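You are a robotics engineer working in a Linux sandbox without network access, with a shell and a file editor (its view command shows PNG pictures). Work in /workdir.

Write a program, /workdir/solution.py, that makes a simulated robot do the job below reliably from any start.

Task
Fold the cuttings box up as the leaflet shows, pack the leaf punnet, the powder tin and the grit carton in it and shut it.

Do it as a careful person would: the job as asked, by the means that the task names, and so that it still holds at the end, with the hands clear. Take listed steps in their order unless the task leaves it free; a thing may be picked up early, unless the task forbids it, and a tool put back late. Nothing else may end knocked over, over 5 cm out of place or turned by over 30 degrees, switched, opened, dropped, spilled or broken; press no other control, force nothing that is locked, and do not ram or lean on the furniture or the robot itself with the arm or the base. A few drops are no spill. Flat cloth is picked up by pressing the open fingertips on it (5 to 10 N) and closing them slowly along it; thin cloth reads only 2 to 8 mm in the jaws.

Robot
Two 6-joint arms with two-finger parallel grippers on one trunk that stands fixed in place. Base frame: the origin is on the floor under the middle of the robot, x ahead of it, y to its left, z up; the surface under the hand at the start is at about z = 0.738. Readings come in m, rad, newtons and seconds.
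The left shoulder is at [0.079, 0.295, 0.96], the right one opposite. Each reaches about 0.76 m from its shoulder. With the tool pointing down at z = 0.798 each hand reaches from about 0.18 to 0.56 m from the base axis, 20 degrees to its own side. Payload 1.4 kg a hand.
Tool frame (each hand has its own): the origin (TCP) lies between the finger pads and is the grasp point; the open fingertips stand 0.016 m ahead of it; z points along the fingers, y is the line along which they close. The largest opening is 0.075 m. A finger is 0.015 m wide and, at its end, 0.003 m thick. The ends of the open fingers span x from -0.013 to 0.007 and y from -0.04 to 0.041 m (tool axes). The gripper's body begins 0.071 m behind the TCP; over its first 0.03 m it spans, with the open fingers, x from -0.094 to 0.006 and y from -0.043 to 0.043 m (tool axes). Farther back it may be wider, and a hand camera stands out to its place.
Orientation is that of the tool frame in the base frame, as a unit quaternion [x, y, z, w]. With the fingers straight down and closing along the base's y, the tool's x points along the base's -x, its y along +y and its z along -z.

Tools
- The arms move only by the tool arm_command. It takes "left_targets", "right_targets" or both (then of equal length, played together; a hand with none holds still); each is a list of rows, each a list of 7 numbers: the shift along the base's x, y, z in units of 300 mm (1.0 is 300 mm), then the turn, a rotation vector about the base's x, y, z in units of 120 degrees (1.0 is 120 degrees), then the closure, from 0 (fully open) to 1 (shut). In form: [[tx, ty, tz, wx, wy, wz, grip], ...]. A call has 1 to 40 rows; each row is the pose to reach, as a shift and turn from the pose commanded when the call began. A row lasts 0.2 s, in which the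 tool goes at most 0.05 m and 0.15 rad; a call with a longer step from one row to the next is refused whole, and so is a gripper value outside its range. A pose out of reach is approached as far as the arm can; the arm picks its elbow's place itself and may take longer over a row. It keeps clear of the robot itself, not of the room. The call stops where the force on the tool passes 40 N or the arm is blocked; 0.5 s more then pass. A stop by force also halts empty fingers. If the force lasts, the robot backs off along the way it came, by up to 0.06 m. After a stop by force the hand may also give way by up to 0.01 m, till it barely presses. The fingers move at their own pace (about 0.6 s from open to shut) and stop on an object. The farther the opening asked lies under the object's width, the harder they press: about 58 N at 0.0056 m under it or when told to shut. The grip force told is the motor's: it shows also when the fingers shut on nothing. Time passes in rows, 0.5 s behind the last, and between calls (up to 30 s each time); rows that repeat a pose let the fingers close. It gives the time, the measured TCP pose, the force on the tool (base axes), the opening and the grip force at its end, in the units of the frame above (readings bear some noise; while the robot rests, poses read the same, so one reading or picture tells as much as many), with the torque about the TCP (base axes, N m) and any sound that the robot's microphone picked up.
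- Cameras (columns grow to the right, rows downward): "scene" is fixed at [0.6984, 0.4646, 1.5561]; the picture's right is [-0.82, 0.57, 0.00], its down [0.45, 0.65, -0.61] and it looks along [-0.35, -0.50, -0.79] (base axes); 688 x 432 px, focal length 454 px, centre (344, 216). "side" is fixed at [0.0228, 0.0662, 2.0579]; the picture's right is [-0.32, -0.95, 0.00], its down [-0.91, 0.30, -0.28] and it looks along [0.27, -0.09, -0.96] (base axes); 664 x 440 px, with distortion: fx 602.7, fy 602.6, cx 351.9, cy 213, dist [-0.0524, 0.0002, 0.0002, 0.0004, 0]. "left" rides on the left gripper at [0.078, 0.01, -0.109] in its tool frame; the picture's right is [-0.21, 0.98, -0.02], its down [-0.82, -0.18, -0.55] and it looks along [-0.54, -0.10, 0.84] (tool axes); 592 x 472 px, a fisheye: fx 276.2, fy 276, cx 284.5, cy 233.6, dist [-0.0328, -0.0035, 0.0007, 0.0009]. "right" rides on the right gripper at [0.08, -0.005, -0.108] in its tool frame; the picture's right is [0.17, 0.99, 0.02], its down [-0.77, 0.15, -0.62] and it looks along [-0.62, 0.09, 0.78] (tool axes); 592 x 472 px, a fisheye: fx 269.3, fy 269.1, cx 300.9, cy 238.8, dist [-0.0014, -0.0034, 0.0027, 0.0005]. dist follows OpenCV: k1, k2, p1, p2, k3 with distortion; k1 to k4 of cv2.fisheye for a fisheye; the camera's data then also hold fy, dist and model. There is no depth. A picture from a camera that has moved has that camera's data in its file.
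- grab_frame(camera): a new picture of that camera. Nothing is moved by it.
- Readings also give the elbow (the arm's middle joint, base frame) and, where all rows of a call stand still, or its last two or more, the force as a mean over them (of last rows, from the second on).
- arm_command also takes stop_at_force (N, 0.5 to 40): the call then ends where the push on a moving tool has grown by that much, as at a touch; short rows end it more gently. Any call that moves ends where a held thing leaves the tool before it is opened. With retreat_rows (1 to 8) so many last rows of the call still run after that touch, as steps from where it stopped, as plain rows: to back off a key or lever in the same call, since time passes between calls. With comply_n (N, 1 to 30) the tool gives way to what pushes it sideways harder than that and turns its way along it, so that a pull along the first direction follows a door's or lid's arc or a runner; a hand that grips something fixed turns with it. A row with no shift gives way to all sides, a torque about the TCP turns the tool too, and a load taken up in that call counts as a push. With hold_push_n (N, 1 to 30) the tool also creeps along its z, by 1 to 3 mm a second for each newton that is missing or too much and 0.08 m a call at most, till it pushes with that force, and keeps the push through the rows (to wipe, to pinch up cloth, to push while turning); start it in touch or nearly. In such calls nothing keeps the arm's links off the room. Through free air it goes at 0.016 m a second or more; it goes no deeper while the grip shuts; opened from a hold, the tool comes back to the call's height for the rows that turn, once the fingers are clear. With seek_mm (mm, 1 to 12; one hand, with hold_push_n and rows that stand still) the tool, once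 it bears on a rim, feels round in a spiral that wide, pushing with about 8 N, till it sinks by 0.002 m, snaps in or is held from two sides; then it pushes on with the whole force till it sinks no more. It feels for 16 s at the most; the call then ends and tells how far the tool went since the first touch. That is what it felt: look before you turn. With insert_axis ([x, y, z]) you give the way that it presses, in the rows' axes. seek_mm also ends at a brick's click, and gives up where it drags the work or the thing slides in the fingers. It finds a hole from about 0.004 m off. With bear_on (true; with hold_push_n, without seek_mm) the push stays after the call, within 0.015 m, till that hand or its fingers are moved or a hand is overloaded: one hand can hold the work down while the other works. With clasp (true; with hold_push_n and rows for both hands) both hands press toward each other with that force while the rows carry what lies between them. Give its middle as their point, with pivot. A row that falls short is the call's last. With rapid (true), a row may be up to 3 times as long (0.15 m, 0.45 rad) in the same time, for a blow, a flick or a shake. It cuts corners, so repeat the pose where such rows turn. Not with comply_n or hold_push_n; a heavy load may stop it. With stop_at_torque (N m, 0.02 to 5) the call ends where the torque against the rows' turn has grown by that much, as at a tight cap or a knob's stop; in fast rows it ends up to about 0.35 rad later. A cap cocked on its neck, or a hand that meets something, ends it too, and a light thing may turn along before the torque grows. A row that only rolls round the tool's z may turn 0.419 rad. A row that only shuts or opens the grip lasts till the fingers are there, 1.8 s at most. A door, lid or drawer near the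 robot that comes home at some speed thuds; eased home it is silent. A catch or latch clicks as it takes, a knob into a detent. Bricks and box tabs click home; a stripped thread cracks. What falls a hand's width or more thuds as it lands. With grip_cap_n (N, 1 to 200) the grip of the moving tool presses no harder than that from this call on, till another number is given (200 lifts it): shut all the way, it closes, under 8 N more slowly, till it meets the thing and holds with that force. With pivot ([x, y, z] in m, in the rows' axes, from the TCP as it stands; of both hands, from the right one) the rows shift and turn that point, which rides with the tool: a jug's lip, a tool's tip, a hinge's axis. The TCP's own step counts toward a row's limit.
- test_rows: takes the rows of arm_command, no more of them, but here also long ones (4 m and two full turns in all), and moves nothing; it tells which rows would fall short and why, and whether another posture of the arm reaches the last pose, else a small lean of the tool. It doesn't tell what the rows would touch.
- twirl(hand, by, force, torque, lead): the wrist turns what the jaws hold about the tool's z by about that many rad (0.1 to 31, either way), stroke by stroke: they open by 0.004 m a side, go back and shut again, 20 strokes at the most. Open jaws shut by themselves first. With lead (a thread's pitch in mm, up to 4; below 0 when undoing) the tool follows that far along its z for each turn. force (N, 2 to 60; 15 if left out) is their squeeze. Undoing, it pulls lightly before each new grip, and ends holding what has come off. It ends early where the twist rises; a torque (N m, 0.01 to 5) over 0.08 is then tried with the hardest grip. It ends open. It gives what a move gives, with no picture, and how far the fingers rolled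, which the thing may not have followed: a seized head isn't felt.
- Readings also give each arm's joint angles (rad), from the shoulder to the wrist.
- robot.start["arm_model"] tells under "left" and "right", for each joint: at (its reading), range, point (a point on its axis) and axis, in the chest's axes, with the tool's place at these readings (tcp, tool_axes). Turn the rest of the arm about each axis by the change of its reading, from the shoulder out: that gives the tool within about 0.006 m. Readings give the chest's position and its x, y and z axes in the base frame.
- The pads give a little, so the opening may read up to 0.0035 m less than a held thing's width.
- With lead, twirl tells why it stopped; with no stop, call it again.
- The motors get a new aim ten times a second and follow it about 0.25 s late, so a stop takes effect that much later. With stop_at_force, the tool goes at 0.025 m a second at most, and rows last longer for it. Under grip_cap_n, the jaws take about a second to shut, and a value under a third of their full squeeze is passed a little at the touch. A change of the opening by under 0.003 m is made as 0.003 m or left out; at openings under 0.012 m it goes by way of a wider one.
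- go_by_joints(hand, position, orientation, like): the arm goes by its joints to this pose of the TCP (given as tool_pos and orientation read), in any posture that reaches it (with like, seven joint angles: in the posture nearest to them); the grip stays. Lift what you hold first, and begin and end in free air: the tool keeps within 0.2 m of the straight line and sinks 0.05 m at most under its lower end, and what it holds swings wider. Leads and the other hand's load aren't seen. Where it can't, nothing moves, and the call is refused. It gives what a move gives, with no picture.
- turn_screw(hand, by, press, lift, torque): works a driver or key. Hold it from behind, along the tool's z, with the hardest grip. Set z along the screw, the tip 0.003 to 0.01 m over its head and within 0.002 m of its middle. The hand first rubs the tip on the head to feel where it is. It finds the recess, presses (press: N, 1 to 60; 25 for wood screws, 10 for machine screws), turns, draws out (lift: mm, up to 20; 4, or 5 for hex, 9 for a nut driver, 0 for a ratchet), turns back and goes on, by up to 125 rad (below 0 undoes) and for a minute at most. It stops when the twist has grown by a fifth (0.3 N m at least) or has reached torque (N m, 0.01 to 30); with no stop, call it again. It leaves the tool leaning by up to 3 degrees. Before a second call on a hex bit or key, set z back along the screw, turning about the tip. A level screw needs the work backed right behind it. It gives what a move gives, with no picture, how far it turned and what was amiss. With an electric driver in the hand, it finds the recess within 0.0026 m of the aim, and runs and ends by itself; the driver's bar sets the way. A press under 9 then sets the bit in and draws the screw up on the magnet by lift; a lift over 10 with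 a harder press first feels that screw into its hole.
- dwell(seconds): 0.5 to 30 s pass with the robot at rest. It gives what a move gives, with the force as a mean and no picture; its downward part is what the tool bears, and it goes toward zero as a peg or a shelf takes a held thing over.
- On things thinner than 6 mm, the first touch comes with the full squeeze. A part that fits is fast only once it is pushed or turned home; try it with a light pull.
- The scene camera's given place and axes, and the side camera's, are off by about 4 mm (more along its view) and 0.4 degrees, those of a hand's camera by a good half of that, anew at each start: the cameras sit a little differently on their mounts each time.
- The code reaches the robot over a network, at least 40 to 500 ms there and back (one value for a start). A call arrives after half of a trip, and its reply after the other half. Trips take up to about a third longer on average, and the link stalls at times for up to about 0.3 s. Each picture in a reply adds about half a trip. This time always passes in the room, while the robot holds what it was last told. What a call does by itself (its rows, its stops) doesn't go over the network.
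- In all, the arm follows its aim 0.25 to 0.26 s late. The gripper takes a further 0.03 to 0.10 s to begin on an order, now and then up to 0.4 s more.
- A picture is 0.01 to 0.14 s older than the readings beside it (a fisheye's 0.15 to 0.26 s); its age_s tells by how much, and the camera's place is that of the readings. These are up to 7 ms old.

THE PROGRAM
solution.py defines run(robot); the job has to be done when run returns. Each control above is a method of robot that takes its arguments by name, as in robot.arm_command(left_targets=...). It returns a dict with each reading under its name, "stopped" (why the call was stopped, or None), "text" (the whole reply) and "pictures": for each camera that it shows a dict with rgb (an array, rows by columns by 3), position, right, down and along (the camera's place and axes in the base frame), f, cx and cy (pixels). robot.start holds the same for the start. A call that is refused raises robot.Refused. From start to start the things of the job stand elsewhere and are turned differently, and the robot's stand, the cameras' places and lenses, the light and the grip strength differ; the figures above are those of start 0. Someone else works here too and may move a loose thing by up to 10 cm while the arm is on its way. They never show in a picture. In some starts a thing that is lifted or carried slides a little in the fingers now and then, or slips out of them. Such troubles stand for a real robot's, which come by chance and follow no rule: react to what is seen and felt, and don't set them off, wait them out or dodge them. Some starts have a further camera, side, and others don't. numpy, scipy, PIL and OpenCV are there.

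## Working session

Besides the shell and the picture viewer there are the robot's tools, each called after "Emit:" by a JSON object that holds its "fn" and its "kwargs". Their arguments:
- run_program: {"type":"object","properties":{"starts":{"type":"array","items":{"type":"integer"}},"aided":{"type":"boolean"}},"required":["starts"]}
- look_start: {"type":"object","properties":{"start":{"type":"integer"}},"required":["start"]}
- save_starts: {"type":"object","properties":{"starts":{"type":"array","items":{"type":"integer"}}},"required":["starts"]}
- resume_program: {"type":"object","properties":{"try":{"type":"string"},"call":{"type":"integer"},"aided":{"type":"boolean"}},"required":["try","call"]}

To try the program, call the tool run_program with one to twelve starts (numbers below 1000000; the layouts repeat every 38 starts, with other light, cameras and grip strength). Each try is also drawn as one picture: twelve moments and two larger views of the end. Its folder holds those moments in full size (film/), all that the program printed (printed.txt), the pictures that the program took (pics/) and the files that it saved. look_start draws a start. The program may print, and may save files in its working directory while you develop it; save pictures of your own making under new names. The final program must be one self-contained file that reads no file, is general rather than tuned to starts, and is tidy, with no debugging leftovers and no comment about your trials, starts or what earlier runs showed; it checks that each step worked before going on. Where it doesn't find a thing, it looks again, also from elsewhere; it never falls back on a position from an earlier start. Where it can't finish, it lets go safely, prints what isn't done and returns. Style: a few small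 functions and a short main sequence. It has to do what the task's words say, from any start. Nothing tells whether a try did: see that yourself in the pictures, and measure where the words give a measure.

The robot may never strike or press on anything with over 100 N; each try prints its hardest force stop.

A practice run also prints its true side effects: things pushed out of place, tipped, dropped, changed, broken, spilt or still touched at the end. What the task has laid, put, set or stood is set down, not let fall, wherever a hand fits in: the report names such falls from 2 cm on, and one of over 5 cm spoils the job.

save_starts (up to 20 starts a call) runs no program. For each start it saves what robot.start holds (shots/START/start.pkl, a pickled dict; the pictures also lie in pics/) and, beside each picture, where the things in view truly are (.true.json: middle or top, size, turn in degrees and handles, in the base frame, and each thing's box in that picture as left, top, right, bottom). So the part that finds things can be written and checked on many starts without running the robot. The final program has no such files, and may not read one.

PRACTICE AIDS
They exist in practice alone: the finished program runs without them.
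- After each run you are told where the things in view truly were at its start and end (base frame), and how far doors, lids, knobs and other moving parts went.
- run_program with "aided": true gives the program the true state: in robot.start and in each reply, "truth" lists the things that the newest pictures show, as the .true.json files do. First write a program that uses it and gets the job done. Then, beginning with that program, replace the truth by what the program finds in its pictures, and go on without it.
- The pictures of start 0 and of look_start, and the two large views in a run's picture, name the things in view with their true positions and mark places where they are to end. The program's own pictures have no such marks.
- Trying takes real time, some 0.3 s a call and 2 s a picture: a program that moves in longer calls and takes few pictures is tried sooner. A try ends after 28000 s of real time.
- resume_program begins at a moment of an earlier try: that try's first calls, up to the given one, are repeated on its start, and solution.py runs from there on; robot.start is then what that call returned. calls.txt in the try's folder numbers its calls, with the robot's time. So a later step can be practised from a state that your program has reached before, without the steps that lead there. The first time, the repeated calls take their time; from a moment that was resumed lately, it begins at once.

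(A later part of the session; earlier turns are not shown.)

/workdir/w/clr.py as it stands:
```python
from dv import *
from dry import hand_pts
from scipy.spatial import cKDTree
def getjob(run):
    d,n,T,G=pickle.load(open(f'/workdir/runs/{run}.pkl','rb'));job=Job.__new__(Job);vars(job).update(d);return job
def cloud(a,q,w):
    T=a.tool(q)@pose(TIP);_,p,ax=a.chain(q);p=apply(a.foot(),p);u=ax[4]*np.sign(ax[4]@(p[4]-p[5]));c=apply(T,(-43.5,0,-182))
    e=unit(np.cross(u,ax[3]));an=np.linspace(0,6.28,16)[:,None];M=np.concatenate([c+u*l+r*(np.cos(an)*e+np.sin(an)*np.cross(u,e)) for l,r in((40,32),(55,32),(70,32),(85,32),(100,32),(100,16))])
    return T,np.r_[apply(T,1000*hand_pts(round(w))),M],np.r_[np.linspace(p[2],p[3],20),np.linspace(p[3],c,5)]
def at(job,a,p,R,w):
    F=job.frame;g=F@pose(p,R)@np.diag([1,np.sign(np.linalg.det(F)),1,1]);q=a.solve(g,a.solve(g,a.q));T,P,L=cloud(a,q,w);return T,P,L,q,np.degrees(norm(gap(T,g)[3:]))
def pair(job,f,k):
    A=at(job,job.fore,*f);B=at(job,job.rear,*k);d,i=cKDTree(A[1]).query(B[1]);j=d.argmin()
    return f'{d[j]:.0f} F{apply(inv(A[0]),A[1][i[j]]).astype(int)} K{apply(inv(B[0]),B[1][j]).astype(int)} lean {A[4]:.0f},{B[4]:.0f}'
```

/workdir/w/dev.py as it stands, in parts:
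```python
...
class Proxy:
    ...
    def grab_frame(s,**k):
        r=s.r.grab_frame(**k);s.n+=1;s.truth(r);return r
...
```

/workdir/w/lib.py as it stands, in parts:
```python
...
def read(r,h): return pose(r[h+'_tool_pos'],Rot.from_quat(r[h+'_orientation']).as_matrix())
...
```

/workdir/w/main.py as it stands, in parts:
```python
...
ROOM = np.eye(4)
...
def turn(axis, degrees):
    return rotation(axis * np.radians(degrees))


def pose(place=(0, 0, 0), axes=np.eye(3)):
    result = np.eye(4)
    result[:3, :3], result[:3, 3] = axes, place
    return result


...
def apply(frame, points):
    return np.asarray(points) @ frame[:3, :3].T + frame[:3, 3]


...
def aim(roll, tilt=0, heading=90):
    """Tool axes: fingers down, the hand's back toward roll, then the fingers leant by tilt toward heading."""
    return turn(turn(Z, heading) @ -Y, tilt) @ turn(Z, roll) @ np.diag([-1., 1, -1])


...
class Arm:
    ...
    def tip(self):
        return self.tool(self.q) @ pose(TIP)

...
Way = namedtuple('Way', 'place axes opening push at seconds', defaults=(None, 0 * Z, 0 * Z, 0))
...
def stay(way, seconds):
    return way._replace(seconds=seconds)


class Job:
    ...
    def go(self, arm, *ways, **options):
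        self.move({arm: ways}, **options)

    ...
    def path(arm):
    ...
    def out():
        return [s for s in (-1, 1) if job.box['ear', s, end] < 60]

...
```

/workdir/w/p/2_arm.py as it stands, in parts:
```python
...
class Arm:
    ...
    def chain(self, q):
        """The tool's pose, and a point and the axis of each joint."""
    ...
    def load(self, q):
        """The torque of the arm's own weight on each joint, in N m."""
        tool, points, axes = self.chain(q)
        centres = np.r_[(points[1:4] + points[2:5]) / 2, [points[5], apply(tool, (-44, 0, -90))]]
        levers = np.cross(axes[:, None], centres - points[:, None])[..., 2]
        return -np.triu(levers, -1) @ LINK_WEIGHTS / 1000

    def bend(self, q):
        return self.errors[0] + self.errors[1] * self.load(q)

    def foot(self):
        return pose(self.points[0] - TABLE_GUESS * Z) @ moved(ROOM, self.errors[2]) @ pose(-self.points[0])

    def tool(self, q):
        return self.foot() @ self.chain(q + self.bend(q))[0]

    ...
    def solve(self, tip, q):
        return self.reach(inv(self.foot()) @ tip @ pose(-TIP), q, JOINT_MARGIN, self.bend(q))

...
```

```bash
cd /workdir; cat w/p/3_see.py w/p/4_things.py w/p/5z_carry.py
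```

```text
# ---------------------------------------------------------------- seeing

UNSEEN, TABLE, CARD, PUNNET, CARTON, TIN = range(6)
Sight = namedtuple('Sight', 'view camera weight')


def sample(image, pixels, method=cv2.INTER_NEAREST):
    return cv2.remap(image, pixels.astype(np.float32), None, method)


def block(xs, ys, zs):
    return np.stack(np.meshgrid(xs, ys, zs), -1).reshape(-1, 3)


def gripper_parts(width):
    """Corners of the gripper's convex parts in the tool frame."""
    half = width / 2
    finger = np.r_[block((-8, 7), (half, half + 4), [17]), block((-45, 7), (half, half + 22), [-38]),
                   block((-80, 7), (half, half + 27), [-65])]
    return [finger, finger * (1, -1, 1), block((-94, 8), np.linspace(-1, 1, 5) * max(50, half + 30), (-64, -95)),
            block((-80, 0), (-40, 40), (-80, -140))]


def sort_pixels(rgb, clipped):
    """The kind of each pixel of a white-balanced picture. What is of no other kind may be the punnet."""
    red, yellow = np.moveaxis(-np.diff(np.log(rgb)), -1, 0)
    dark = rgb.max(-1) < 24
    greens = red[~dark & (red < -.09) & (red > -.4)]
    usual = np.median(greens) if len(greens) else -.2
    green = (red < .62 * usual) & (red > usual - .13)
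    even = rgb[..., 1] * cv2.blur(1. * green, (61, 61)) < 1.15 * cv2.blur(green * rgb[..., 1], (61, 61))
    rules = {UNSEEN: dark, TABLE: green & even, TIN: (red > .4) & (red > yellow),
             CARTON: (yellow > .55) & (rgb[..., 0] > 90),
             CARD: (red > .02) & (red + yellow > .17) | clipped & (yellow > .09)}
    return np.uint8(np.select(list(rules.values()), list(rules), PUNNET))


def table_top(kinds):
    """The convex region that the table spans."""
    table = cv2.morphologyEx(np.uint8(kinds == TABLE), cv2.MORPH_OPEN, np.ones((15, 15)))
    return cv2.fillConvexPoly(table, cv2.convexHull(cv2.findNonZero(table)), 1) if table.any() else table


class View:
    """A picture of a hand's camera, with its pixels sorted by their colour against the gripper's grey."""

    def __init__(self, picture, arm):
        self.lens, self.arm, self.q = picture, arm, arm.q
        axes = Rotation.from_matrix(np.c_[picture['right'], picture['down'], picture['along']]).as_matrix()
        self.mount = inv(arm.read) @ pose(1000 * np.array(picture['position']), axes)
        self.camera = self.expected()
        rgb = cv2.GaussianBlur(picture['rgb'].astype(np.float32), (0, 0), .8)
        grey = sample(rgb, self.project(block([0], range(-22, 23, 2), range(-90, -70, 2)), self.mount)[None])[0] + 8
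        clipped = rgb[..., 0] > 240
        rgb = (rgb + 8) / np.median(grey / grey[:, 1:2], axis=0)
        self.redness = rgb[..., 0] - rgb[..., 1]
        self.kinds = sort_pixels(rgb, clipped)
        for part in gripper_parts(arm.width):
            cv2.fillConvexPoly(self.kinds, cv2.convexHull(self.project(part, self.mount).astype(np.int32)), UNSEEN)
        self.evidence = table_top(self.kinds) * (np.float32(self.kinds == CARD) - (self.kinds == TABLE))

    def expected(self):
        """The camera's pose by the arm's model."""
        return self.arm.tool(self.q) @ self.mount @ moved(ROOM, self.arm.errors[3])

    def project(self, points, camera=None):
        lens = self.lens
        local = apply(inv(self.camera if camera is None else camera), points)
        off = norm(local[..., :2], axis=-1) + 1e-9
        angle = np.minimum(np.arctan2(off, local[..., 2]), 1.4)
        scale = angle * np.polyval([*lens['dist'][::-1], 1], angle ** 2) / off
        return local[..., :2] * scale[..., None] * (lens['f'], lens['fy']) + (lens['cx'], lens['cy'])

    def silhouette(self, points):
        mask = np.zeros_like(self.kinds)
        for outline in np.split(np.int32(16 * self.project(points)), RIM_ENDS):
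            cv2.fillPoly(mask, [outline], 1, shift=4)
        return mask

    def trace(self, box, reach):
        """Seeks the box's outline within reach pixels; returns how far given edges lie from what was found."""
        points, outward, normal = box_edges(box)
        pixels = self.project(points)
        across = unit(self.project(points + np.cross(normal, outward)) - pixels)[:, ::-1] * (1, -1)
        across *= np.sign(np.sum((self.project(points + outward) - pixels) * across, 1, keepdims=True))
        face = HALF_CARD * np.sign(np.sum((self.project(points + normal) - pixels) * across, 1, keepdims=True))
        hidden = sample(self.silhouette(points), pixels[:, None] + np.c_[[2, 6]] * across[:, None]).any(1)
        lines = self.project(points + face * normal)[:, None]
        lines = lines + np.arange(-reach - 5, reach + 5.1, .25)[:, None] * across[:, None]
        kinds, level = sample(self.kinds, lines), sample(self.redness, lines, cv2.INTER_CUBIC)
        step = (level[:, 16:-24] - level[:, 24:-16]) * (kinds[:, 8:-32] == CARD) * (kinds[:, 40:] == TABLE)
        keep = np.flatnonzero(~hidden & (step.max(1) > .2 * np.ptp(level, axis=1)))
        found = lines[keep, step[keep].argmax(1) + 20]

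        def misfit(edges, camera=None):
            return np.sum((self.project((edges[0] + face * edges[2])[keep], camera) - found) * across[keep], 1)
        return misfit


def match(box, views):
    """How well the box covers the card and spares the table in these views."""
    points = box_edges(box)[0]
    return sum(view.evidence[view.silhouette(points) > 0].sum() for view in views)


def search(box, views, names, steps):
    """Changes the named values of the box by ever smaller steps for as long as it matches better."""
    best = match(box, views)
    for step in steps:
        before = None
        while best != before:
            before = best
            for name, change in ((n, s * step / (3 if n == 'yaw' else 1)) for n in names for s in (1, -1)):
                trial = {**box, name: box[name] + change}
                if (score := match(trial, views)) > best:
                    best, box = score, trial
    return box


def find_blank(views):
    guesses = [search(flat_box(420, 0, yaw), views, PLACE, (60, 24)) for yaw in range(0, 360, 45)]
    guesses = sorted(guesses, key=lambda box: match(box, views))[-4:]
    return max((search(box, views, PLACE, (12, 6)) for box in guesses), key=lambda box: match(box, views))


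def fit_box(box, views, spread):
    """Fits the values named in spread to the box's outline; spread tells how far each may be off."""
    names, sizes = list(spread), np.array(list(spread.values()))
    first, x = np.array([box[name] for name in names], float), np.zeros(len(names))

    def state(x):
        return {**box, **dict(zip(names, first + sizes * x))}

    def misfit(x):
        edges = box_edges(state(x))
        return np.concatenate([x] + [trace(edges) / 2 for trace in traces])

    for reach in (12, 8, 5, 3):
        traces = [view.trace(state(x), reach) for view in views]
        x = least_squares(misfit, x, loss='soft_l1', f_scale=reach / 8, ftol=1e-3).x
    return state(x), np.sum(abs(misfit(x)[len(x):]) < 1)


def sight(view, blank):
    """Where a view's camera stood against the flat blank, and how surely; None if it shows too little of it."""
    blank = search(blank, [view], PLACE, (12, 6, 3))
    edges = box_edges(blank)
    for reach in (20, 12, 8, 4, 3):
        trace = view.trace(blank, reach)
        fit = least_squares(lambda x: np.r_[x / np.repeat([10, .04], 3), trace(edges, view.camera @ moved(ROOM, x))],
                            np.zeros(6), x_scale=np.repeat([1, .004], 3), loss='cauchy', f_scale=reach / 4, ftol=1e-4)
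        view.camera = view.camera @ moved(ROOM, fit.x)
    if np.sum(abs(fit.fun) < 1) < max(80, .75 * len(fit.fun)):
        return None
    spread = 2 * inv(fit.jac.T @ fit.jac) + np.diag(np.repeat([.4, .002], 3) ** 2)
    return Sight(view, inv(flat_pose(*map(blank.get, PLACE))) @ view.camera, inv(np.linalg.cholesky(spread)))


def calibrate(arms, series):
    """Sets the arms' errors from series of (the blank, sights of it there); returns the blank at its last place."""
    def misfit(x):
        for arm, errors in zip(arms, x[:48].reshape(2, 4, 6)):
            arm.errors = USUAL_ERRORS + errors * ERROR_SIZES
        return np.concatenate([x[:48]] + [s.weight @ gap(ROOM, inv(flat_pose(*place) @ s.camera) @ s.view.expected())
                                          for place, (_, sights) in zip(x[48:].reshape(-1, 3), series) for s in sights])

    x = np.r_[np.zeros(48), [blank[name] for blank, _ in series for name in PLACE]]
    for scale in (30, 1.5):
        x = least_squares(misfit, x, loss='soft_l1', f_scale=scale, ftol=1e-3).x
    misfit(x)
    return flat_box(*x[-3:])


# ---------------------------------------------------------------- the table and the things on it

Thing = namedtuple('Thing', 'place heading length width')
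NAMES = {PUNNET: 'leaf punnet', CARTON: 'grit carton', TIN: 'powder tin'}
USUAL_SIZES = {PUNNET: (70, 50), CARTON: (65, 42), TIN: (45, 45)}
THING_HEIGHT = 21
CELL = 2
GRID = np.stack(np.meshgrid(range(100, 800, CELL), range(-720, 720, CELL), [0], indexing='ij'), -1)[:, :, 0]


def cells(points):
    return np.int32((np.asarray(points) - GRID[0, 0])[..., :2] / CELL + .5)


def disc(diameter):
    return cv2.getStructuringElement(cv2.MORPH_ELLIPSE, (diameter // CELL | 1,) * 2)


def clearance(free):
    return CELL * cv2.distanceTransform(np.uint8(free), cv2.DIST_L2, 5)


def top_view(views, height):
    """What the views show at each cell of GRID at this height; near views count most."""
    points, votes = GRID + height * Z, np.zeros(GRID.shape[:2] + (TIN + 1,))
    for view in views:
        weights = norm(points - view.camera[:3, 3], axis=-1, keepdims=True) ** -6
        votes += weights * (sample(view.kinds, view.project(points))[..., None] == range(TIN + 1))
    votes[..., UNSEEN] = 0
    return votes.argmax(-1)


def find_things(views):
    """The best blob for each kind of thing: of its colour and size, and with table or card all round it."""
    tops, feet = top_view(views, THING_HEIGHT), top_view(views, 3)
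    found = {}
    for kind, usual in USUAL_SIZES.items():
        top, foot = (cv2.morphologyEx(np.uint8(level == kind), cv2.MORPH_CLOSE, disc(14)) for level in (tops, feet))
        count, blobs = cv2.connectedComponents(cv2.morphologyEx(top & foot & table_top(feet), cv2.MORPH_OPEN, disc(18)))
        least = .75
        for blob in (np.uint8(blobs == i) for i in range(1, count)):
            middle, size, heading = cv2.minAreaRect(np.float32(GRID[blob > 0][:, :2]))
            length, width = np.sort(size)[::-1] + CELL
            around = tops[cv2.dilate(blob, disc(30)) > cv2.dilate(blob, disc(20))]
            doubt = abs(np.log(np.divide((length, width), usual))).sum() + 1 - np.isin(around, (TABLE, CARD)).mean()
            if doubt < least:
                least, found[kind] = doubt, Thing(np.r_[middle, 0], heading + 90 * (size[0] < size[1]), length, width)
    return found


# ---------------------------------------------------------------- carrying things

def bearing(arm, place):
    return np.degrees(np.arctan2(*(place - arm.points[0])[1::-1]))


def grasp_for(job, kind):
    """The arm that is nearer to a thing, and its tool axes for taking it across its width."""
    place, heading = job.things[kind][:2]
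    arm = job.arms[int(place[1] < 0)]
    roll = bearing(arm, place) if kind == TIN else nearest(heading, bearing(arm, place))
    return arm, aim(roll, np.clip((290 - place[0]) / 4, 0, 16), 180)


def pick(job, kind):
    """Looks at a thing from above and grips it; returns the arm."""
    for attempt in range(8):
        before = job.things[kind]
        arm, axes = grasp_for(job, kind)
        job.rise(*job.arms)
        job.move({a: [Way((360, 320 * a.side, 130), aim(-20 * a.side))] for a in job.arms}, ROOM, speed=200)
        job.go(arm, Way(before.place + 100 * Z, axes, 75), frame=ROOM, speed=180, grip_cap_n=200)
        thing = find_things(job.see({arm: Way(before.place + 70 * Z, axes)}, ROOM)).get(kind)
        job.things[kind] = thing or find_things(survey(job, 25 * (attempt % 3))).get(kind, before)
        if thing is None or norm(thing.place - before.place) > 20 or grasp_for(job, kind)[0] is not arm:
            continue
        axes = axes @ turn(Z, 0 if kind == TIN else nearest(before.heading - thing.heading, 0))
        job.go(arm, Way(thing.place + 45 * Z, axes, min(75, thing.width + 22)), Way(thing.place + 7 * Z, axes),
               frame=ROOM, speed=50)
        job.go(arm, Way(thing.place + 7 * Z, axes, 0, seconds=2.5), frame=ROOM, grip_cap_n=8)
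        if abs(arm.width - thing.width) < 12 and arm.tip()[2, 3] < 14:
            return arm
        job.rise(arm, loosen=20)
    raise Failed(f'the {NAMES[kind]} could not be picked up')


def set_down(job, arm, place, axes, frame=None):
    """Lowers what a hand holds and lets go of it; tells whether it came down all the way."""
    job.go(arm, Way(place + 22 * Z, axes), frame=frame)
    job.go(arm, Way(place, axes), Way(place, axes, None, -.7 * Z, seconds=.6), frame=frame, speed=25)
    if arm.tip()[2, 3] > place[2] + 9:
        return False
    job.go(arm, Way(place, axes, arm.width + 7, seconds=1.2), Way(place + 50 * Z, axes), frame=frame, speed=60)
    return True


def set_aside(job, kind, spot):
    """Moves a thing low over the table to a free spot."""
    for _ in range(4):
        arm = pick(job, kind)
        held, width = arm.tip(), arm.width
        place, swivel = held[:3, 3], bearing(arm, spot) - bearing(arm, held[:3, 3])
        end, axes = spot + place[2] * Z, turn(Z, swivel) @ held[:3, :3]
        job.go(arm, Way(place + 38 * Z, held[:3, :3]), Way(end + 38 * Z, axes), frame=ROOM, speed=100)
        kept = arm.width > width - 8
        set_down(job, arm, end, axes, ROOM)
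        job.rise(arm, loosen=10)
        if kept:
            job.things[kind] = job.things[kind]._replace(place=spot, heading=job.things[kind].heading + swivel)
            return
    raise Failed(f'the {NAMES[kind]} could not be set aside')
```

```bash
cd /workdir; cat w/dev.py; cat sol; cat lg; cat w/cal3.py; cat w/sub.py
```

```text
"""dev wrapper round main.py: logs calls, truth against vision, saves states and views"""
import sys,os,pickle,time,traceback,shutil,copy
import main
from dv import *
SKIP=('go','both','move','send','see','rise','park','<listcomp>','see_box','arm_command','grab_frame','call','<dictcomp>','wrapped','look_')
class Proxy:
    def __init__(s,robot):
        s.r=robot;s.start=robot.start;s.Refused=robot.Refused;s.n=0;s.T={};s.raw={};s.G=np.eye(4);s.told={};s.f=open('log.txt','w');s.job=None;s.clock=0
        os.makedirs('st',exist_ok=True);os.makedirs('v',exist_ok=True);shutil.copy('/workdir/w/main.py','main_.py');s.truth(robot.start)
    def say(s,*a): print(*a,file=s.f,flush=True)
    def truth(s,r):
        if r.get('truth'): s.raw.update(things(r['truth']));s.shift()
        s.clock=r.get('clock',s.clock)
    def shift(s):
        s.T={n:{**t,'centre':apply(s.G,1000*np.array(t['centre']))/1000,'yaw':t.get('yaw',0)+np.degrees(np.arctan2(s.G[1,0],s.G[0,0]))} if 'centre' in t else t for n,t in s.raw.items()}
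    def changes(s):
        if 'cuttings box' not in s.T: return ''
        b=true_box(s.T);b['tilt']=s.T['cuttings box'].get('tilt',0) or 0
        t={k:v for k,v in b.items() if abs(v-s.told.get(k,0))>.95};s.told.update(t);out=' '.join(f'{short(k)}={v:.0f}' for k,v in t.items())
        for n,x in s.T.items():
            if not n.startswith('cuttings') and 'centre' in x:
                c=np.array(x['centre'])*1000
                if n in s.told and norm(c-s.told[n])>2: out+=f' {n[-7:]}={c.round().astype(int)}'
                if n not in s.told or norm(c-s.told[n])>2: s.told[n]=c
        return out
    def caller(s):
        f=sys._getframe(1)
        while f.f_code.co_name in SKIP: f=f.f_back
        return f'{f.f_code.co_name}:{f.f_lineno}'
    def arm_command(s,**k):
        r=s.r.arm_command(**k);s.n+=1;s.truth(r);out=[];s.last=r
        for a in s.job.arms:
            if a.name+'_targets' in k:
                b=copy.copy(a);b.note(r);F=s.job.frame;e=gap(a.goal,b.tip())
                out.append(f"{'FK'[a is s.job.rear]}{a.name[0]} at{apply(inv(F),a.goal[:3,3]).round().astype(int)} off{(e[:3]@F[:3,:3]).round().astype(int)} w{b.width:.1f}".replace('  ',' ').replace('  ',' ').replace('[ ','['))
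        extra=[l for l in r['text'].split('\n') if l and not l.startswith(('left_','right_','chest','clock','left joints','right joints','stops so far'))]
        s.say(s.n,f'{s.clock:.0f}s',s.caller(),*out,'|',s.changes(),*(['!!',*extra] if extra else []))
        return r
    def grab_frame(s,**k):
        r=s.r.grab_frame(**k);s.n+=1;s.truth(r);return r
    def dwell(s,**k):
        r=s.r.dwell(**k);s.n+=1;s.truth(r);return r
    def save(s):
        pickle.dump(({k:[] if k=='series' else v for k,v in vars(s.job).items() if k!='robot'},s.n,s.raw,s.G),open(f'st/{s.n}.pkl','wb'))
def wrap(owner,name,after=None,before=None):
    f=getattr(owner,name)
    def wrapped(*a,**k):
        if before: before(*a,**k)
        t=time.process_time();r=f(*a,**k);wrap.took=time.process_time()-t
        if after: after(r,*a,**k)
        return r
    setattr(owner,name,wrapped)
def setup(robot):
    P=Proxy(robot)
    def made(r,job,*a): P.job=job
    wrap(Job,'__init__',made)
    def seen(views,job,*a,**k): pickle.dump((views,dict(job.box),dict(job.things),P.T),open(f'v/{P.n}.pkl','wb'))
    def state(v): return {k:x for k,x in vars(v).items() if k in('lens','arm','q','mount','camera','width','read')}
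    View.__getstate__=state
    def viewed(r,v,pic,arm): v.width,v.read=arm.width,arm.read
    wrap(View,'__init__',viewed)
    wrap(Job,'see',seen);wrap(Job,'move',lambda *a,**k:P.save())
    def looked(r,job,*a,**k):
        if 'cuttings box' in P.T:
            t=true_box(P.T);t['yaw']=nearest(t['yaw'],job.box['yaw'],360);P.say('LOOK',P.n,f'{wrap.took:.0f}cpu','err:',show(job.box,t,1.5),'|',P.changes())
        else: P.say('LOOK',P.n,show(job.box,tol=3))
        P.save()
    wrap(Job,'look',looked)
    def found(r,*a,**k):
        P.say('THINGS',P.n,*[f"{NAMES[k][-6:]} {t.place[:2].round()} {t.length:.0f}x{t.width:.0f}"+(f" err{(t.place-1000*np.array(P.T[NAMES[k]]['centre']))[:2].round()} {nearest(t.heading-P.T[NAMES[k]].get('yaw',0),0):.0f}deg;" if NAMES[k] in P.T else ';') for k,t in r.items()])
    wrap(main,'find_things',found)
    def cal(r,arms,series):
        t=true_box(P.raw);P.G=flat_pose(*map(r.get,PLACE))@inv(flat_pose(*map(t.get,PLACE)))@pose(-Z*(1000*P.raw['cuttings box']['centre'][2]-1.5));P.shift();P.changes()
        P.say('CAL',P.n,[len(s) for _,s in series],show(r),'true',show(t),f'{wrap.took:.0f}cpu')
    wrap(main,'calibrate',cal)
    def step(name,f):
        def wrapped(job): P.say('STEP',P.n,name);P.save();f(job)
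        return name,wrapped
    main.STEPS=tuple(step(*s) for s in main.STEPS)
    return P
def run(robot,first=0,last=99,state=None,do=None):
    P=setup(robot);main.STEPS=main.STEPS[first:last+1]
    if do: main.STEPS=(('extra',do),)+main.STEPS
    if state:
        d,P.n,T,P.G=pickle.load(open('/workdir/runs/'+state+'.pkl','rb'));P.raw={**T,**P.raw};P.shift()
        def init(job,robot): vars(job).update(d);job.robot=robot;P.job=job
        Job.__init__=init
    main.print=lambda *a:(P.say('END',*a),print(*a))
    try: main.run(P)
    except Exception: P.say('END CRASH',traceback.format_exc());print('crash')
#!/bin/bash
printf "import sys;sys.path.insert(0,'/workdir/w')\nimport dev\ndef run(robot): dev.run(robot,$1)\n" > /workdir/solution.py
#!/bin/bash
# ./lg RUN from to : compact log lines
awk -v a=${2:-0} -v b=${3:-9999} '{n=($1 ~ /^[0-9]+$/)?$1:n} n>=a && n<=b' /workdir/runs/$1/log.txt | grep -v '^STATE' | sed -E 's/ [0-9]+s / /; s/off\[-?[01] -?[01] -?[01]\] //g; s/ \| $//; s/([FK])[lr] at/\1/g' | cut -c1-${W:-230}
from clr import *
import main,glob
np.set_printoptions(precision=3)
def gather(run,lo,hi,job):
    S=[]
    for n in sorted(int(f.split('/')[-1][:-4]) for f in glob.glob(f'../runs/{run}/v/*.pkl')):
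        if lo<=n<=hi:
            for v in views(f'{run}/v/{n}')[0]:
                v.arm=job.arms[v.arm.name=='right'];v.camera=v.expected();s=sight(v,job.box)
                if s: S.append(s)
    return job.box,S
if __name__=='__main__':
    j1=getjob('060_start0/st/34');j2=getjob('060_start0/st/101');j2.arms=j1.arms
    b,S=gather('060_start0',0,45,j1);S+=gather('061_start0',0,32,j1)[1];series=[(b,S),gather('060_start0',53,101,j2)]
    E=ERROR_SIZES.copy()
    for k in(1,10):
        main.ERROR_SIZES=E*np.c_[[k,1,k,1]];print(show(calibrate(j1.arms,series)),j1.arms[0].errors,j1.arms[1].errors,sep='\n')
        for b,S in series:
            P=[s.view.expected()@inv(s.camera) for s in S];m=flat_pose(np.median([p[0,3] for p in P]),np.median([p[1,3] for p in P]),np.median([np.degrees(np.arctan2(p[1,0],p[0,0]))%360 for p in P]))
            print(*[f'{s.view.arm.name[0]}{s.view.q[2]:.2f}:{gap(s.view.expected(),m@s.camera)[:3].round().astype(int)}' for s in sorted(S,key=lambda s:s.view.q[2])])
import glob,os
def sub(*pairs):
    for a,b in zip(pairs[::2],pairs[1::2]):
        hits=[(f,open(f).read()) for f in glob.glob('/workdir/w/p/*.py')];hits=[(f,s) for f,s in hits if a in s]
        assert sum(s.count(a) for f,s in hits)==1,(a,[f for f,s in hits])
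        f,s=hits[0];open(f,'w').write(s.replace(a,b))
    os.system('/workdir/mk')
```

```bash
cd /workdir; ./lg 060_start0 0 60 | cut -c1-200; cat w/dv.py | head -40; cat w/clr.py | head -20
```

```text
STEP 0 laying out the blank
1 survey:686 F[49 -170 238] w75.0 K[59 130 195] w75.0 | x=387 y=72 yaw=-174
2 survey:688 F[50 -105 200] off[2 1 -2] w0.0 K[50 195 200] w0.0
5 survey:688 F[-40 -105 200] w0.0 K[-40 195 200] off[0 3 1] w0.0
8 survey:688 F[-40 -315 200] w0.0 K[-40 405 200] w0.0
11 survey:688 F[50 -315 200] off[2 0 -1] w0.0 K[50 405 200] off[3 1 -3] w0.0
CAL 13 [8] x=377 y=79 yaw=187 true x=387 y=72 yaw=-174 1cpu
THINGS 13 punnet [ 352. -295.] 72x49 err[-1.  2.] -1deg; carton [567. 168.] 70x49 err[ 0. -1.] -2deg; er tin [350. 358.] 42x42 err[ 1. -1.] -82deg;
14 pick:635 F[15 -285 200] w0.0 K[98 430 200] w0.0
15 pick:636 F[-11 -242 130] off[4 2 -1] w0.0 K[64 394 130] w0.0
16 pick:637 K[69 369 100] w74.5
17 pick:638 K[69 369 70] off[0 0 -4] w74.5
THINGS 18 punnet [ 351. -295.] 72x49 err[-2.  2.] -0deg;
19 pick:643 K[70 368 7] off[3 -1 -2] w71.5
20 pick:645 K[70 368 7] off[4 -1 -3] w50.0 |   punnet=[ 351 -294   10]
21 set_aside:669 K[48 436 42] w50.0 |   punnet=[ 385 -359   48]
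22 set_down:654 K[48 436 26] off[2 0 -3] w50.0 |   punnet=[ 382 -358   30]
23 set_down:655 K[48 436 4] w50.0 |   punnet=[ 383 -359   10]
24 set_down:658 K[48 436 54] w57.0
25 set_aside:672 K[48 436 80] off[-1 1 2] w67.0
26 pick:635 F[-11 -242 130] off[4 1 -1] w0.0 K[48 436 80] off[-1 1 2] w67.0
27 pick:636 F[-11 -242 130] off[4 1 -1] w0.0 K[64 394 130] off[3 -1 -1] w67.0
28 pick:637 F[-198 -66 100] off[0 2 -1] w74.5
29 pick:638 F[-198 -66 70] off[0 2 -5] w74.5
THINGS 30 carton [587. 164.] 71x46 err[21. -5.] -2deg;
31 pick:635 F[-198 -66 80] off[-4 2 4] w74.5 K[64 394 130] off[3 -1 -1] w67.0
32 pick:636 F[-11 -242 130] w74.5 K[64 394 130] off[3 -1 -1] w67.0
33 pick:637 F[-218 -61 100] off[-3 3 1] w74.5
34 pick:638 F[-218 -61 70] off[-2 3 -3] w74.5
THINGS 35 carton [587. 163.] 70x46 err[20. -5.] -2deg;
36 pick:643 F[-217 -60 7] off[-1 2 -1] w67.5
37 pick:645 F[-217 -60 7] off[-1 2 -1] w43.7 |   carton=[568 167  10]
38 set_aside:669 F[-110 -284 44] off[4 -3 -2] w43.7 |   carton=[449 373  48]
39 set_down:654 F[-110 -284 28] off[5 -1 -4] w43.7 |   carton=[449 373  30]
40 set_down:655 F[-110 -284 6] off[3 -2 -2] w43.7 |   carton=[450 373  10]
41 set_down:658 F[-110 -284 56] off[-1 -2 1] w50.8
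42 set_aside:672 F[-110 -284 80] off[-1 -1 3] w60.7
43 lay_out_blank:777 F[-30 -58 170] w0.0 K[3 220 170] w0.0
46 drag:767 F[-6 -75 17] off[1 -1 -2] w0.0 K[6 135 17] off[4 0 -1] w0.0
47 drag:768 F[-18 -39 18] w0.0 K[18 168 18] w0.0 | x=383 y=53 yaw=-177
48 lay_out_blank:777 F[-29 -58 170] w0.0 K[3 220 170] w0.0
51 drag:767 F[-3 -75 17] w0.0 K[3 135 17] off[2 -1 0] w0.0
52 drag:768 F[-7 -67 18] w0.0 K[9 142 18] off[-3 -1 2] w0.0 | y=47 yaw=-178
53 lay_out_blank:777 F[-21 -87 170] w0.0 K[-7 193 170] w0.0
56 lay_out_blank:786 F[-18 -92 170] w0.0 K[-11 188 170] w0.0
57 lay_out_blank:786 F[0 -75 130] off[2 1 -1] w0.0 K[0 225 130] w0.0
60 lay_out_blank:788 F[0 -75 130] off[2 1 -1] w0.0 K[0 225 130] w0.0
"""dev helpers"""
from main import *
from cam import load,boxframe
from mont import mont
import pickle,time
np.set_printoptions(suppress=True,linewidth=200,precision=2)
COL=np.uint8([(0,0,0),(60,110,40),(90,140,190),(220,220,220),(0,255,255),(0,0,255)])
def draw(v,box=None):
    im=v.lens['rgb'][...,::-1].copy()
    if box:
        for o in np.split(np.int32(16*v.project(box_edges(box)[0])),RIM_ENDS): cv2.polylines(im,[o],True,(255,0,255),1,cv2.LINE_AA,4)
    return im
TN={'front wall':'front','wall top':'top','inner wall':'inner','back wall':'back','lid':'lid','lid flap':'flap'}
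def things(tr): return {t['name']:t for t in (tr['things'] if isinstance(tr,dict) else tr)}
def true_box(T):
    t=T['cuttings box'];s=1 if np.cos(np.radians(t['yaw']))<0 else -1;N=dict(TN)
    for a,k in(('right',s),('left',-s)): N.update({a+' side':('side',k),a+' front ear':('ear',k,-1),a+' back ear':('ear',k,1),a+' lid wing':('wing',k)})
    return {**flat_box(t['centre'][0]*1000,t['centre'][1]*1000,t['yaw']),**{N[n[13:]]:t['now'] for n,t in T.items() if n[13:] in N}}
def short(k): return k if isinstance(k,str) else k[0]+''.join('+-'[v<0] for v in k[1:])
def show(b,ref=None,tol=.5): return ' '.join(f'{short(k)}={v:.0f}'+(f'({ref[k]:.0f})' if ref else '') for k,v in b.items() if abs(v-(ref[k] if ref else 0))>tol)
def views(path):
    """views saved by dev.py, sorted anew by the present code"""
    import copy
    V,box,th,T=pickle.load(open('/workdir/runs/'+path+'.pkl','rb'));out=[]
    for v in V:
        a=copy.copy(v.arm);a.q,a.width,a.read=v.q,v.width,v.read;out.append(View(v.lens,a))
    return out,box,th,T
from dv import *
from dry import hand_pts
from scipy.spatial import cKDTree
def getjob(run):
    d,n,T,G=pickle.load(open(f'/workdir/runs/{run}.pkl','rb'));job=Job.__new__(Job);vars(job).update(d);return job
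def cloud(a,q,w):
    T=a.tool(q)@pose(TIP);_,p,ax=a.chain(q);p=apply(a.foot(),p);u=ax[4]*np.sign(ax[4]@(p[4]-p[5]));c=apply(T,(-43.5,0,-182))
    e=unit(np.cross(u,ax[3]));an=np.linspace(0,6.28,16)[:,None];M=np.concatenate([c+u*l+r*(np.cos(an)*e+np.sin(an)*np.cross(u,e)) for l,r in((40,32),(55,32),(70,32),(85,32),(100,32),(100,16))])
    return T,np.r_[apply(T,1000*hand_pts(round(w))),M],np.r_[np.linspace(p[2],p[3],20),np.linspace(p[3],c,5)]
def at(job,a,p,R,w):
    F=job.frame;g=F@pose(p,R)@np.diag([1,np.sign(np.linalg.det(F)),1,1]);q=a.solve(g,a.solve(g,a.q));T,P,L=cloud(a,q,w);return T,P,L,q,np.degrees(norm(gap(T,g)[3:]))
def pair(job,f,k):
    A=at(job,job.fore,*f);B=at(job,job.rear,*k);d,i=cKDTree(A[1]).query(B[1]);j=d.argmin()
    return f'{d[j]:.0f} F{apply(inv(A[0]),A[1][i[j]]).astype(int)} K{apply(inv(B[0]),B[1][j]).astype(int)} lean {A[4]:.0f},{B[4]:.0f}'
```

```bash
cd /workdir; cat > solution.py <<'E'
import sys;sys.path.insert(0,'/workdir/w')
import dev,pickle
from main import *
def ex(job):
    P=job.robot;a=job.arms[0];out=[];T=a.tip()
    job.go(a,Way(T[:3,3]+30*Z-10*X,T[:3,:3]),frame=ROOM)
    for b,z,tilt,rs in((-15,45,0,(515,500,480,450,420,380,340,300,260,340,420,480,515)),(-15,120,25,(600,560,500,440,380)),(-40,45,0,(300,400,460,500,515)),(15,45,0,(515,480,400,300))):
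        for r in rs:
            p=np.r_[a.points[0][:2],z]+turn(Z,b)@X*r;w=Way(p,aim(b,tilt,b))
            try: job.go(a,w,stay(w,.6),frame=ROOM)
            except Stopped: pass
            rr=P.grab_frame(camera='scene');t=P.raw['grit carton']
            out.append((b,z,tilt,r,a.q.copy(),a.read.copy(),np.array(P.last['left_joint angles']),dict(t),a.tip()))
    pickle.dump((out,P.G),open('ex.pkl','wb'))
def run(robot): dev.run(robot,99,99,'060_start0/st/37',ex)
E
```

```text
(no output)
```

Emit:
{"fn": "resume_program", "kwargs": {"try": "060_start0", "call": 37, "aided": true}}

```text
start 0: the program ran to its end; ended at 126 s after 55 calls; force stops 0; side effects: order grit is still touched; picture: runs/062_start0/film.png
truly, at the start (base frame, m): cuttings box middle [0.387, 0.072, 0.739], turned -174.0 degrees; leaf punnet middle [0.358, -0.304, 0.748], turned 26.0 degrees; cuttings box inside top [0.387, 0.07, 0.741], turned -174.0 degrees; powder tin middle [0.362, 0.353, 0.748], turned -54.0 degrees; grit carton middle [0.577, 0.16, 0.748], turned -134.0 degrees; cuttings box right lid wing middle [0.311, -0.124, 0.739], turned to 0.0 degrees (shut 90.0, open 0.0); cuttings box right back ear middle [0.29, -0.033, 0.739], turned to 0.0 degrees (shut 90.0, open 0.0); cuttings box lid middle [0.406, -0.111, 0.739], turned to -0.0 degrees (shut 90.0, open 0.0); cuttings box back wall middle [0.397, -0.022, 0.739], turned to -0.0 degrees (shut 90.0, open 0.0); cuttings box inner wall middle [0.371, 0.223, 0.739], turned to -0.0 degrees (shut 90.0, open 0.0); cuttings box lid flap middle [0.415, -0.196, 0.739], turned to 0.0 degrees (shut 90.0, open 0.0); cuttings box wall top middle [0.374, 0.195, 0.739], turned to -0.0 degrees (shut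 90.0, open 0.0); cuttings box right side middle [0.28, 0.061, 0.739], turned to -0.0 degrees (shut 90.0, open 0.0); cuttings box front wall middle [0.377, 0.166, 0.739], turned to -0.0 degrees (shut 90.0, open 0.0); cuttings box right front ear middle [0.27, 0.155, 0.739], turned to -0.0 degrees (shut 90.0, open 0.0); cuttings box left lid wing middle [0.502, -0.104, 0.739], turned to 0.0 degrees (shut 90.0, open 0.0)
truly, at the end (base frame, m): cuttings box middle [0.387, 0.072, 0.739], turned -174.0 degrees; leaf punnet middle [0.388, -0.366, 0.748], turned 14.0 degrees; cuttings box inside top [0.387, 0.07, 0.741], turned -174.0 degrees; powder tin middle [0.362, 0.353, 0.748], turned -54.0 degrees; grit carton middle [0.359, 0.372, 0.783], turned -165.0 degrees; cuttings box inner wall middle [0.371, 0.223, 0.739], turned to -0.0 degrees (shut 90.0, open 0.0); cuttings box wall top middle [0.374, 0.195, 0.739], turned to -0.0 degrees (shut 90.0, open 0.0); cuttings box lid flap middle [0.415, -0.196, 0.739], turned to 0.0 degrees (shut 90.0, open 0.0); cuttings box front wall middle [0.377, 0.166, 0.739], turned to -0.0 degrees (shut 90.0, open 0.0); cuttings box left front ear middle [0.483, 0.178, 0.739], turned to -0.0 degrees (shut 90.0, open 0.0); cuttings box right front ear middle [0.27, 0.155, 0.739], turned to -0.0 degrees (shut 90.0, open 0.0); cuttings box right lid wing middle [0.311, -0.124, 0.739], turned to 0.0 degrees (shut 90.0, open 0.0); cuttings box lid middle [0.406, -0.111, 0.739], turned to -0.0 degrees (shut 90.0, open 0.0); cuttings box left lid wing middle [0.502, -0.104, 0.739], turned to 0.0 degrees (shut 90.0, open 0.0); cuttings box left side middle [0.493, 0.083, 0.739], turned to -0.0 degrees (shut 90.0, open 0.0); cuttings box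 right side middle [0.28, 0.061, 0.739], turned to -0.0 degrees (shut 90.0, open 0.0)
truly, parts that move: cuttings box right lid wing turns from 90 (shut) to 0 (open) degrees: 0 at the start, 0 to 0 on the way, 0 at the end; cuttings box right back ear turns from 90 (shut) to 0 (open) degrees: 0 at the start, 0 to 0 on the way, 0 at the end; cuttings box lid turns from 90 (shut) to 0 (open) degrees: -0 at the start, -0 to -0 on the way, -0 at the end; cuttings box back wall turns from 90 (shut) to 0 (open) degrees: -0 at the start, -0 to -0 on the way, -0 at the end; cuttings box inner wall turns from 90 (shut) to 0 (open) degrees: -0 at the start, -0 to -0 on the way, -0 at the end; cuttings box lid flap turns from 90 (shut) to 0 (open) degrees: 0 at the start, 0 to 0 on the way, 0 at the end; cuttings box wall top turns from 90 (shut) to 0 (open) degrees: -0 at the start, -0 to -0 on the way, -0 at the end; cuttings box right side turns from 90 (shut) to 0 (open) degrees: -0 at the start, -0 to -0 on the way, -0 at the end
The box is folded, packed and shut.
```

```bash
cd /workdir/w; cat > t1.py <<'E'
from clr import *
out,G=pickle.load(open('../runs/062_start0/ex.pkl','rb'))
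print(out[0][7])
job=getjob('060_start0/st/37');a=job.arms[0];j2=getjob('060_start0/st/110')
for b,z,tilt,r,q,read,qr,t,tip in out:
    c=1000*np.array(t['centre']);R=turn(Z,b)
    print(b,z,tilt,r,q[1:4].round(2),(qr[JOINTS]-q)[1:4].round(3),'read',apply(inv(read),c).round(),'model',apply(inv(tip),apply(G,c)).round(),'fk-read',((a.chain(qr[JOINTS])[0][:3,3]-read[:3,3])@R).round(),t.get('tilt'))
E
python t1.py
```

```text
{'name': 'grit carton', 'centre': [0.551, 0.163, 0.788], 'size': [0.067, 0.043, 0.021], 'yaw': 164.0, 'tilt': 6, 'foot_top_z': [0.774, 0.802]}
-15 45 0 515 [1.35 0.35 1.26] [-0.01  0.02 -0.01] read [21.  4. 11.] model [19. -0. -6.] fk-read [-0. -1.  0.] 6
-15 45 0 500 [1.37 0.35 1.32] [-0.01  0.02 -0.01] read [21.  4. 10.] model [20.  1. -6.] fk-read [ 0. -0.  1.] 5
-15 45 0 480 [1.22 0.64 1.21] [-0. -0. -0.] read [14.  4. 11.] model [13. -0. -5.] fk-read [ 0. -0.  0.] 7
-15 45 0 450 [1.02 1.03 1.03] [ 0. -0.  0.] read [ 6.  5. 10.] model [ 4. -0. -6.] fk-read [-0. -0. -0.] 6
-15 45 0 420 [0.88 1.29 0.9 ] [ 0. -0.  0.] read [ 3.  4. 10.] model [ 1. -1. -6.] fk-read [-0.  0. -0.] 6
-15 45 0 380 [0.73 1.56 0.79] [-0.  0. -0.] read [3. 5. 9.] model [ 1. -0. -6.] fk-read [ 0. -0.  0.] 6
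-15 45 0 340 [0.6  1.79 0.69] [ 0. -0.  0.] read [ 3.  6. 10.] model [ 0.  0. -6.] fk-read [-0. -0. -0.] 6
-15 45 0 300 [0.48 1.99 0.6 ] [-0.  0.  0.] read [ 3.  6. 10.] model [ 1. -0. -6.] fk-read [-0. -0.  0.] 6
-15 45 0 260 [0.36 2.18 0.55] [-0. -0.  0.] read [ 2.  6. 10.] model [ 0. -1. -6.] fk-read [ 0. -0.  0.] 6
-15 45 0 340 [0.6  1.78 0.69] [ 0. -0.  0.] read [ 2.  4. 10.] model [ 0. -2. -6.] fk-read [ 0. -0. -0.] 6
-15 45 0 420 [0.89 1.26 0.92] [ 0. -0.  0.] read [ 2.  3. 10.] model [ 0. -2. -7.] fk-read [ 0. -0.  0.] 6
-15 45 0 480 [1.22 0.64 1.22] [-0.  0. -0.] read [15.  4. 11.] model [13. -1. -5.] fk-read [-0. -0. -0.] 7
-15 45 0 515 [1.35 0.35 1.26] [-0.02  0.03 -0.02] read [21.  3. 11.] model [19. -1. -7.] fk-read [-0.  1.  0.] 6
-15 120 25 600 [1.19 0.42 0.96] [-0.01  0.01 -0.01] read [23.  2. 12.] model [ 16.  -1. -11.] fk-read [ 0. -0.  1.] 25
-15 120 25 560 [0.96 0.87 0.82] [-0.  0.  0.] read [13.  3. 14.] model [ 6. -1. -8.] fk-read [-0. -0. -0.] 21
-15 120 25 500 [0.67 1.37 0.61] [ 0. -0.  0.] read [ 8.  3. 16.] model [ 1. -1. -6.] fk-read [-0.  0. -0.] 21
-15 120 25 440 [0.45 1.72 0.48] [ 0.  0. -0.] read [ 8.  4. 16.] model [ 1. -1. -6.] fk-read [-0. -0. -0.] 21
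-15 120 25 380 [0.23 2.02 0.4 ] [ 0. -0.  0.] read [ 7.  4. 17.] model [ 0. -1. -5.] fk-read [0. 0. 0.] 21
-40 45 0 300 [0.48 1.98 0.62] [ 0. -0.  0.] read [ 4. 15. 10.] model [-0.  1. -6.] fk-read [0. 0. 0.] 6
-40 45 0 400 [0.81 1.42 0.85] [-0.  0. -0.] read [ 4. 14. 10.] model [-0.  1. -7.] fk-read [1. 0. 0.] 6
-40 45 0 460 [1.07 0.92 1.08] [ 0. -0.  0.] read [ 9. 12. 10.] model [ 5. -0. -7.] fk-read [-0.  0. -0.] 6
-40 45 0 500 [1.34 0.38 1.3 ] [-0.  0. -0.] read [21.  7. 11.] model [17. -5. -7.] fk-read [ 0.  0. -0.] 5
-40 45 0 515 [1.31 0.42 1.22] [ 0.   -0.01  0.  ] read [21.  7. 11.] model [16. -4. -7.] fk-read [ 0. -0.  0.] 5
15 45 0 515 [1.34 0.39 1.23] [-0.01  0.01 -0.01] read [21.  0. 13.] model [17.  6. -4.] fk-read [0. 0. 1.] 2
15 45 0 480 [1.22 0.64 1.22] [-0.  0. -0.] read [13. -1. 12.] model [10.  5. -4.] fk-read [-0. -1.  0.] 4
15 45 0 400 [0.81 1.44 0.84] [ 0. -0.  0.] read [ 5. -5. 13.] model [ 1. -0. -3.] fk-read [-0. -0. -0.] 4
15 45 0 300 [0.48 1.99 0.6 ] [ 0. -0.  0.] read [ 6. -4. 13.] model [ 2. -0. -3.] fk-read [ 0.  0. -0.] 4
```

```bash
cd /workdir/w; ls ../runs | tail -22 | tr '\n' ' '; cat > t2.py <<'E'
from clr import *
import glob,re
for run in sorted(glob.glob('../runs/0[56]*')):
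    try: n=[int(l.split()[1]) for l in open(run+'/log.txt') if l.startswith('STEP') and 'sides' in l][0];d,n,T,G=pickle.load(open(f'{run}/st/{n}.pkl','rb'))
    except Exception as e: continue
    st=pickle.load(open(f"../shots/{run.split('start')[1]}/start.pkl",'rb'))
    for a in d['arms']:
        q0=Arm(st,a.name).q
        def err(q): return ((inv(G)@a.tool(q))[:3,3]-a.chain(q)[0][:3,3]).round()
        qs=[a.solve(pose((x,y*a.side,z),aim(0)),q0) for x,y,z in((380,130,60),(350,295,60),(420,0,20))]
        print(run[-12:],a.name,a.errors[0].round(3),'foot',(apply(inv(G)@a.foot(),a.points[0])-a.points[0]).round(),a.errors[2][3:].round(3),'start',err(q0),*map(err,qs))
E
python t2.py
```

```text
044_start8 045_start8 046_start8 047_start8 048_start8 049_start8 050_start8 051_start8 052_start8 053_start8 054_start8 055_start8 056_start8 058_start0 058_start23 058_start8 059_start23 059_start8 060_start0 060_start8 061_start0 062_start0 s/060_start0 left [-0.   -0.01  0.01  0.07  0.06  0.03] foot [17. -7. -5.] [-0.   -0.01  0.  ] start [-1.  4.  0.] [ 2.  7. -1.] [-2. -1.  0.] [ 6.  9. -3.]
s/060_start0 right [ 0.01  0.    0.    0.01 -0.01  0.01] foot [ 3. -3. -4.] [-0.   -0.02  0.01] start [-1. -2. -2.] [ 0. -3. -1.] [ 1. -1. -0.] [ 0. -4. -3.]
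s/060_start8 left [ 0.01 -0.    0.01 -0.04 -0.    0.01] foot [-4.  1. -1.] [ 0.   -0.02 -0.01] start [-2. -3. -1.] [-0. -1. -1.] [ 0. -0.  0.] [-0. -2. -2.]
s/060_start8 right [-0.   -0.    0.02  0.04  0.   -0.02] foot [14.  0. -1.] [-0.01 -0.02 -0.  ] start [  2. -10.  -4.] [-1. -8. -2.] [-2. -1.  1.] [  2. -11.  -5.]
```

```bash
cd /workdir/w; cat > t1.py <<'E'
from clr import *
out,G=pickle.load(open('../runs/062_start0/ex.pkl','rb'))
a=getjob('060_start0/st/110').arms[0];E0=a.errors.copy()
def jac(q):
    t,p,ax=a.chain(q);return np.c_[np.cross(ax,t[:3,3]-p),ax].T
def tool(q,x,mode):
    a.errors=E0+np.r_[x[:6]*ERROR_SIZES[0],x[6:12]*ERROR_SIZES[1],np.zeros(12)].reshape(4,6);c=np.r_[x[12:15],0,0,0];L=x[15];d=0
    for _ in range(mode[1]):
        J=jac(q+d*mode[2])
        if mode[0]=='dls':
            W=np.repeat([1e-3,1],3);J=J*W[:,None];d=J.T@np.linalg.solve(J@J.T+L*L/100*np.eye(6),c*W)
        else:
            d=np.linalg.solve(J,c);n=norm(d,mode[0]);d=d*(min(1,L/n) if mode[3]==0 else (1+(n/L)**mode[3])**(-1/mode[3]))
    return a.chain(q+d+a.bend(q))[0]
for mode in(('dls',1,1),(2,1,1,0),(2,3,1,0),(2,3,.5,0),(np.inf,1,1,0),(np.inf,3,1,0),(2,1,1,2),(2,1,1,4)):
    def res(x): return np.concatenate([x[:12]/2]+[apply(inv(tool(o[4],x,mode)),1000*np.array(o[7]['centre']))-x[16:19] for o in out])
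    f=least_squares(res,np.r_[np.zeros(12),18,-6,0,.15,0,0,10],loss='soft_l1');r=f.fun[12:].reshape(-1,3)
    print(mode,r.std(0),abs(r).max(0),f.x[12:].round(3),a.errors[0].round(3))
E
python t1.py
```

```text
('dls', 1, 1) [0.93 1.85 1.11] [2.48 5.85 3.33] [17.11 -5.61 -5.62  0.26 10.38 11.   10.23] [ 0.01 -0.01 -0.01  0.06  0.    0.03]
(2, 1, 1, 0) [0.43 0.84 1.08] [0.87 1.85 3.11] [19.65 -6.59  1.5   0.23  8.15 -1.58 14.65] [ 0.01 -0.03  0.01  0.04  0.08  0.03]
(2, 3, 1, 0) [0.46 1.2  0.99] [1.1  3.6  2.85] [16.86 -5.76  1.13  0.21 64.52  5.06 -2.65] [ 0.01 -0.02  0.   -0.18  0.05  0.04]
(2, 3, 0.5, 0) [0.4  1.16 1.01] [0.86 2.9  2.96] [18.77 -6.29  1.32  0.23 33.21 -0.42  8.71] [ 0.01 -0.03  0.01 -0.06  0.08  0.03]
(inf, 1, 1, 0) [0.42 0.84 1.07] [0.87 1.85 3.11] [19.65 -6.58  1.5   0.18  8.1  -1.64 14.66] [ 0.01 -0.03  0.01  0.04  0.08  0.03]
(inf, 3, 1, 0) [0.47 1.05 0.99] [0.95 2.97 2.73] [17.38 -5.67 -0.03  0.18 35.48  2.44  7.4 ] [ 0.01 -0.02  0.01 -0.06  0.05  0.03]
(2, 1, 1, 2) [0.85 0.78 1.09] [2.33 1.64 3.05] [21.87 -7.58  1.29  0.32  4.62  2.22 14.03] [ 0.01 -0.02  0.02  0.05  0.06  0.03]
(2, 1, 1, 4) [0.61 0.81 1.09] [1.86 1.56 3.1 ] [20.29 -6.87  1.44  0.26  4.85 -0.12 14.83] [ 0.01 -0.02  0.02  0.05  0.07  0.03]
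```

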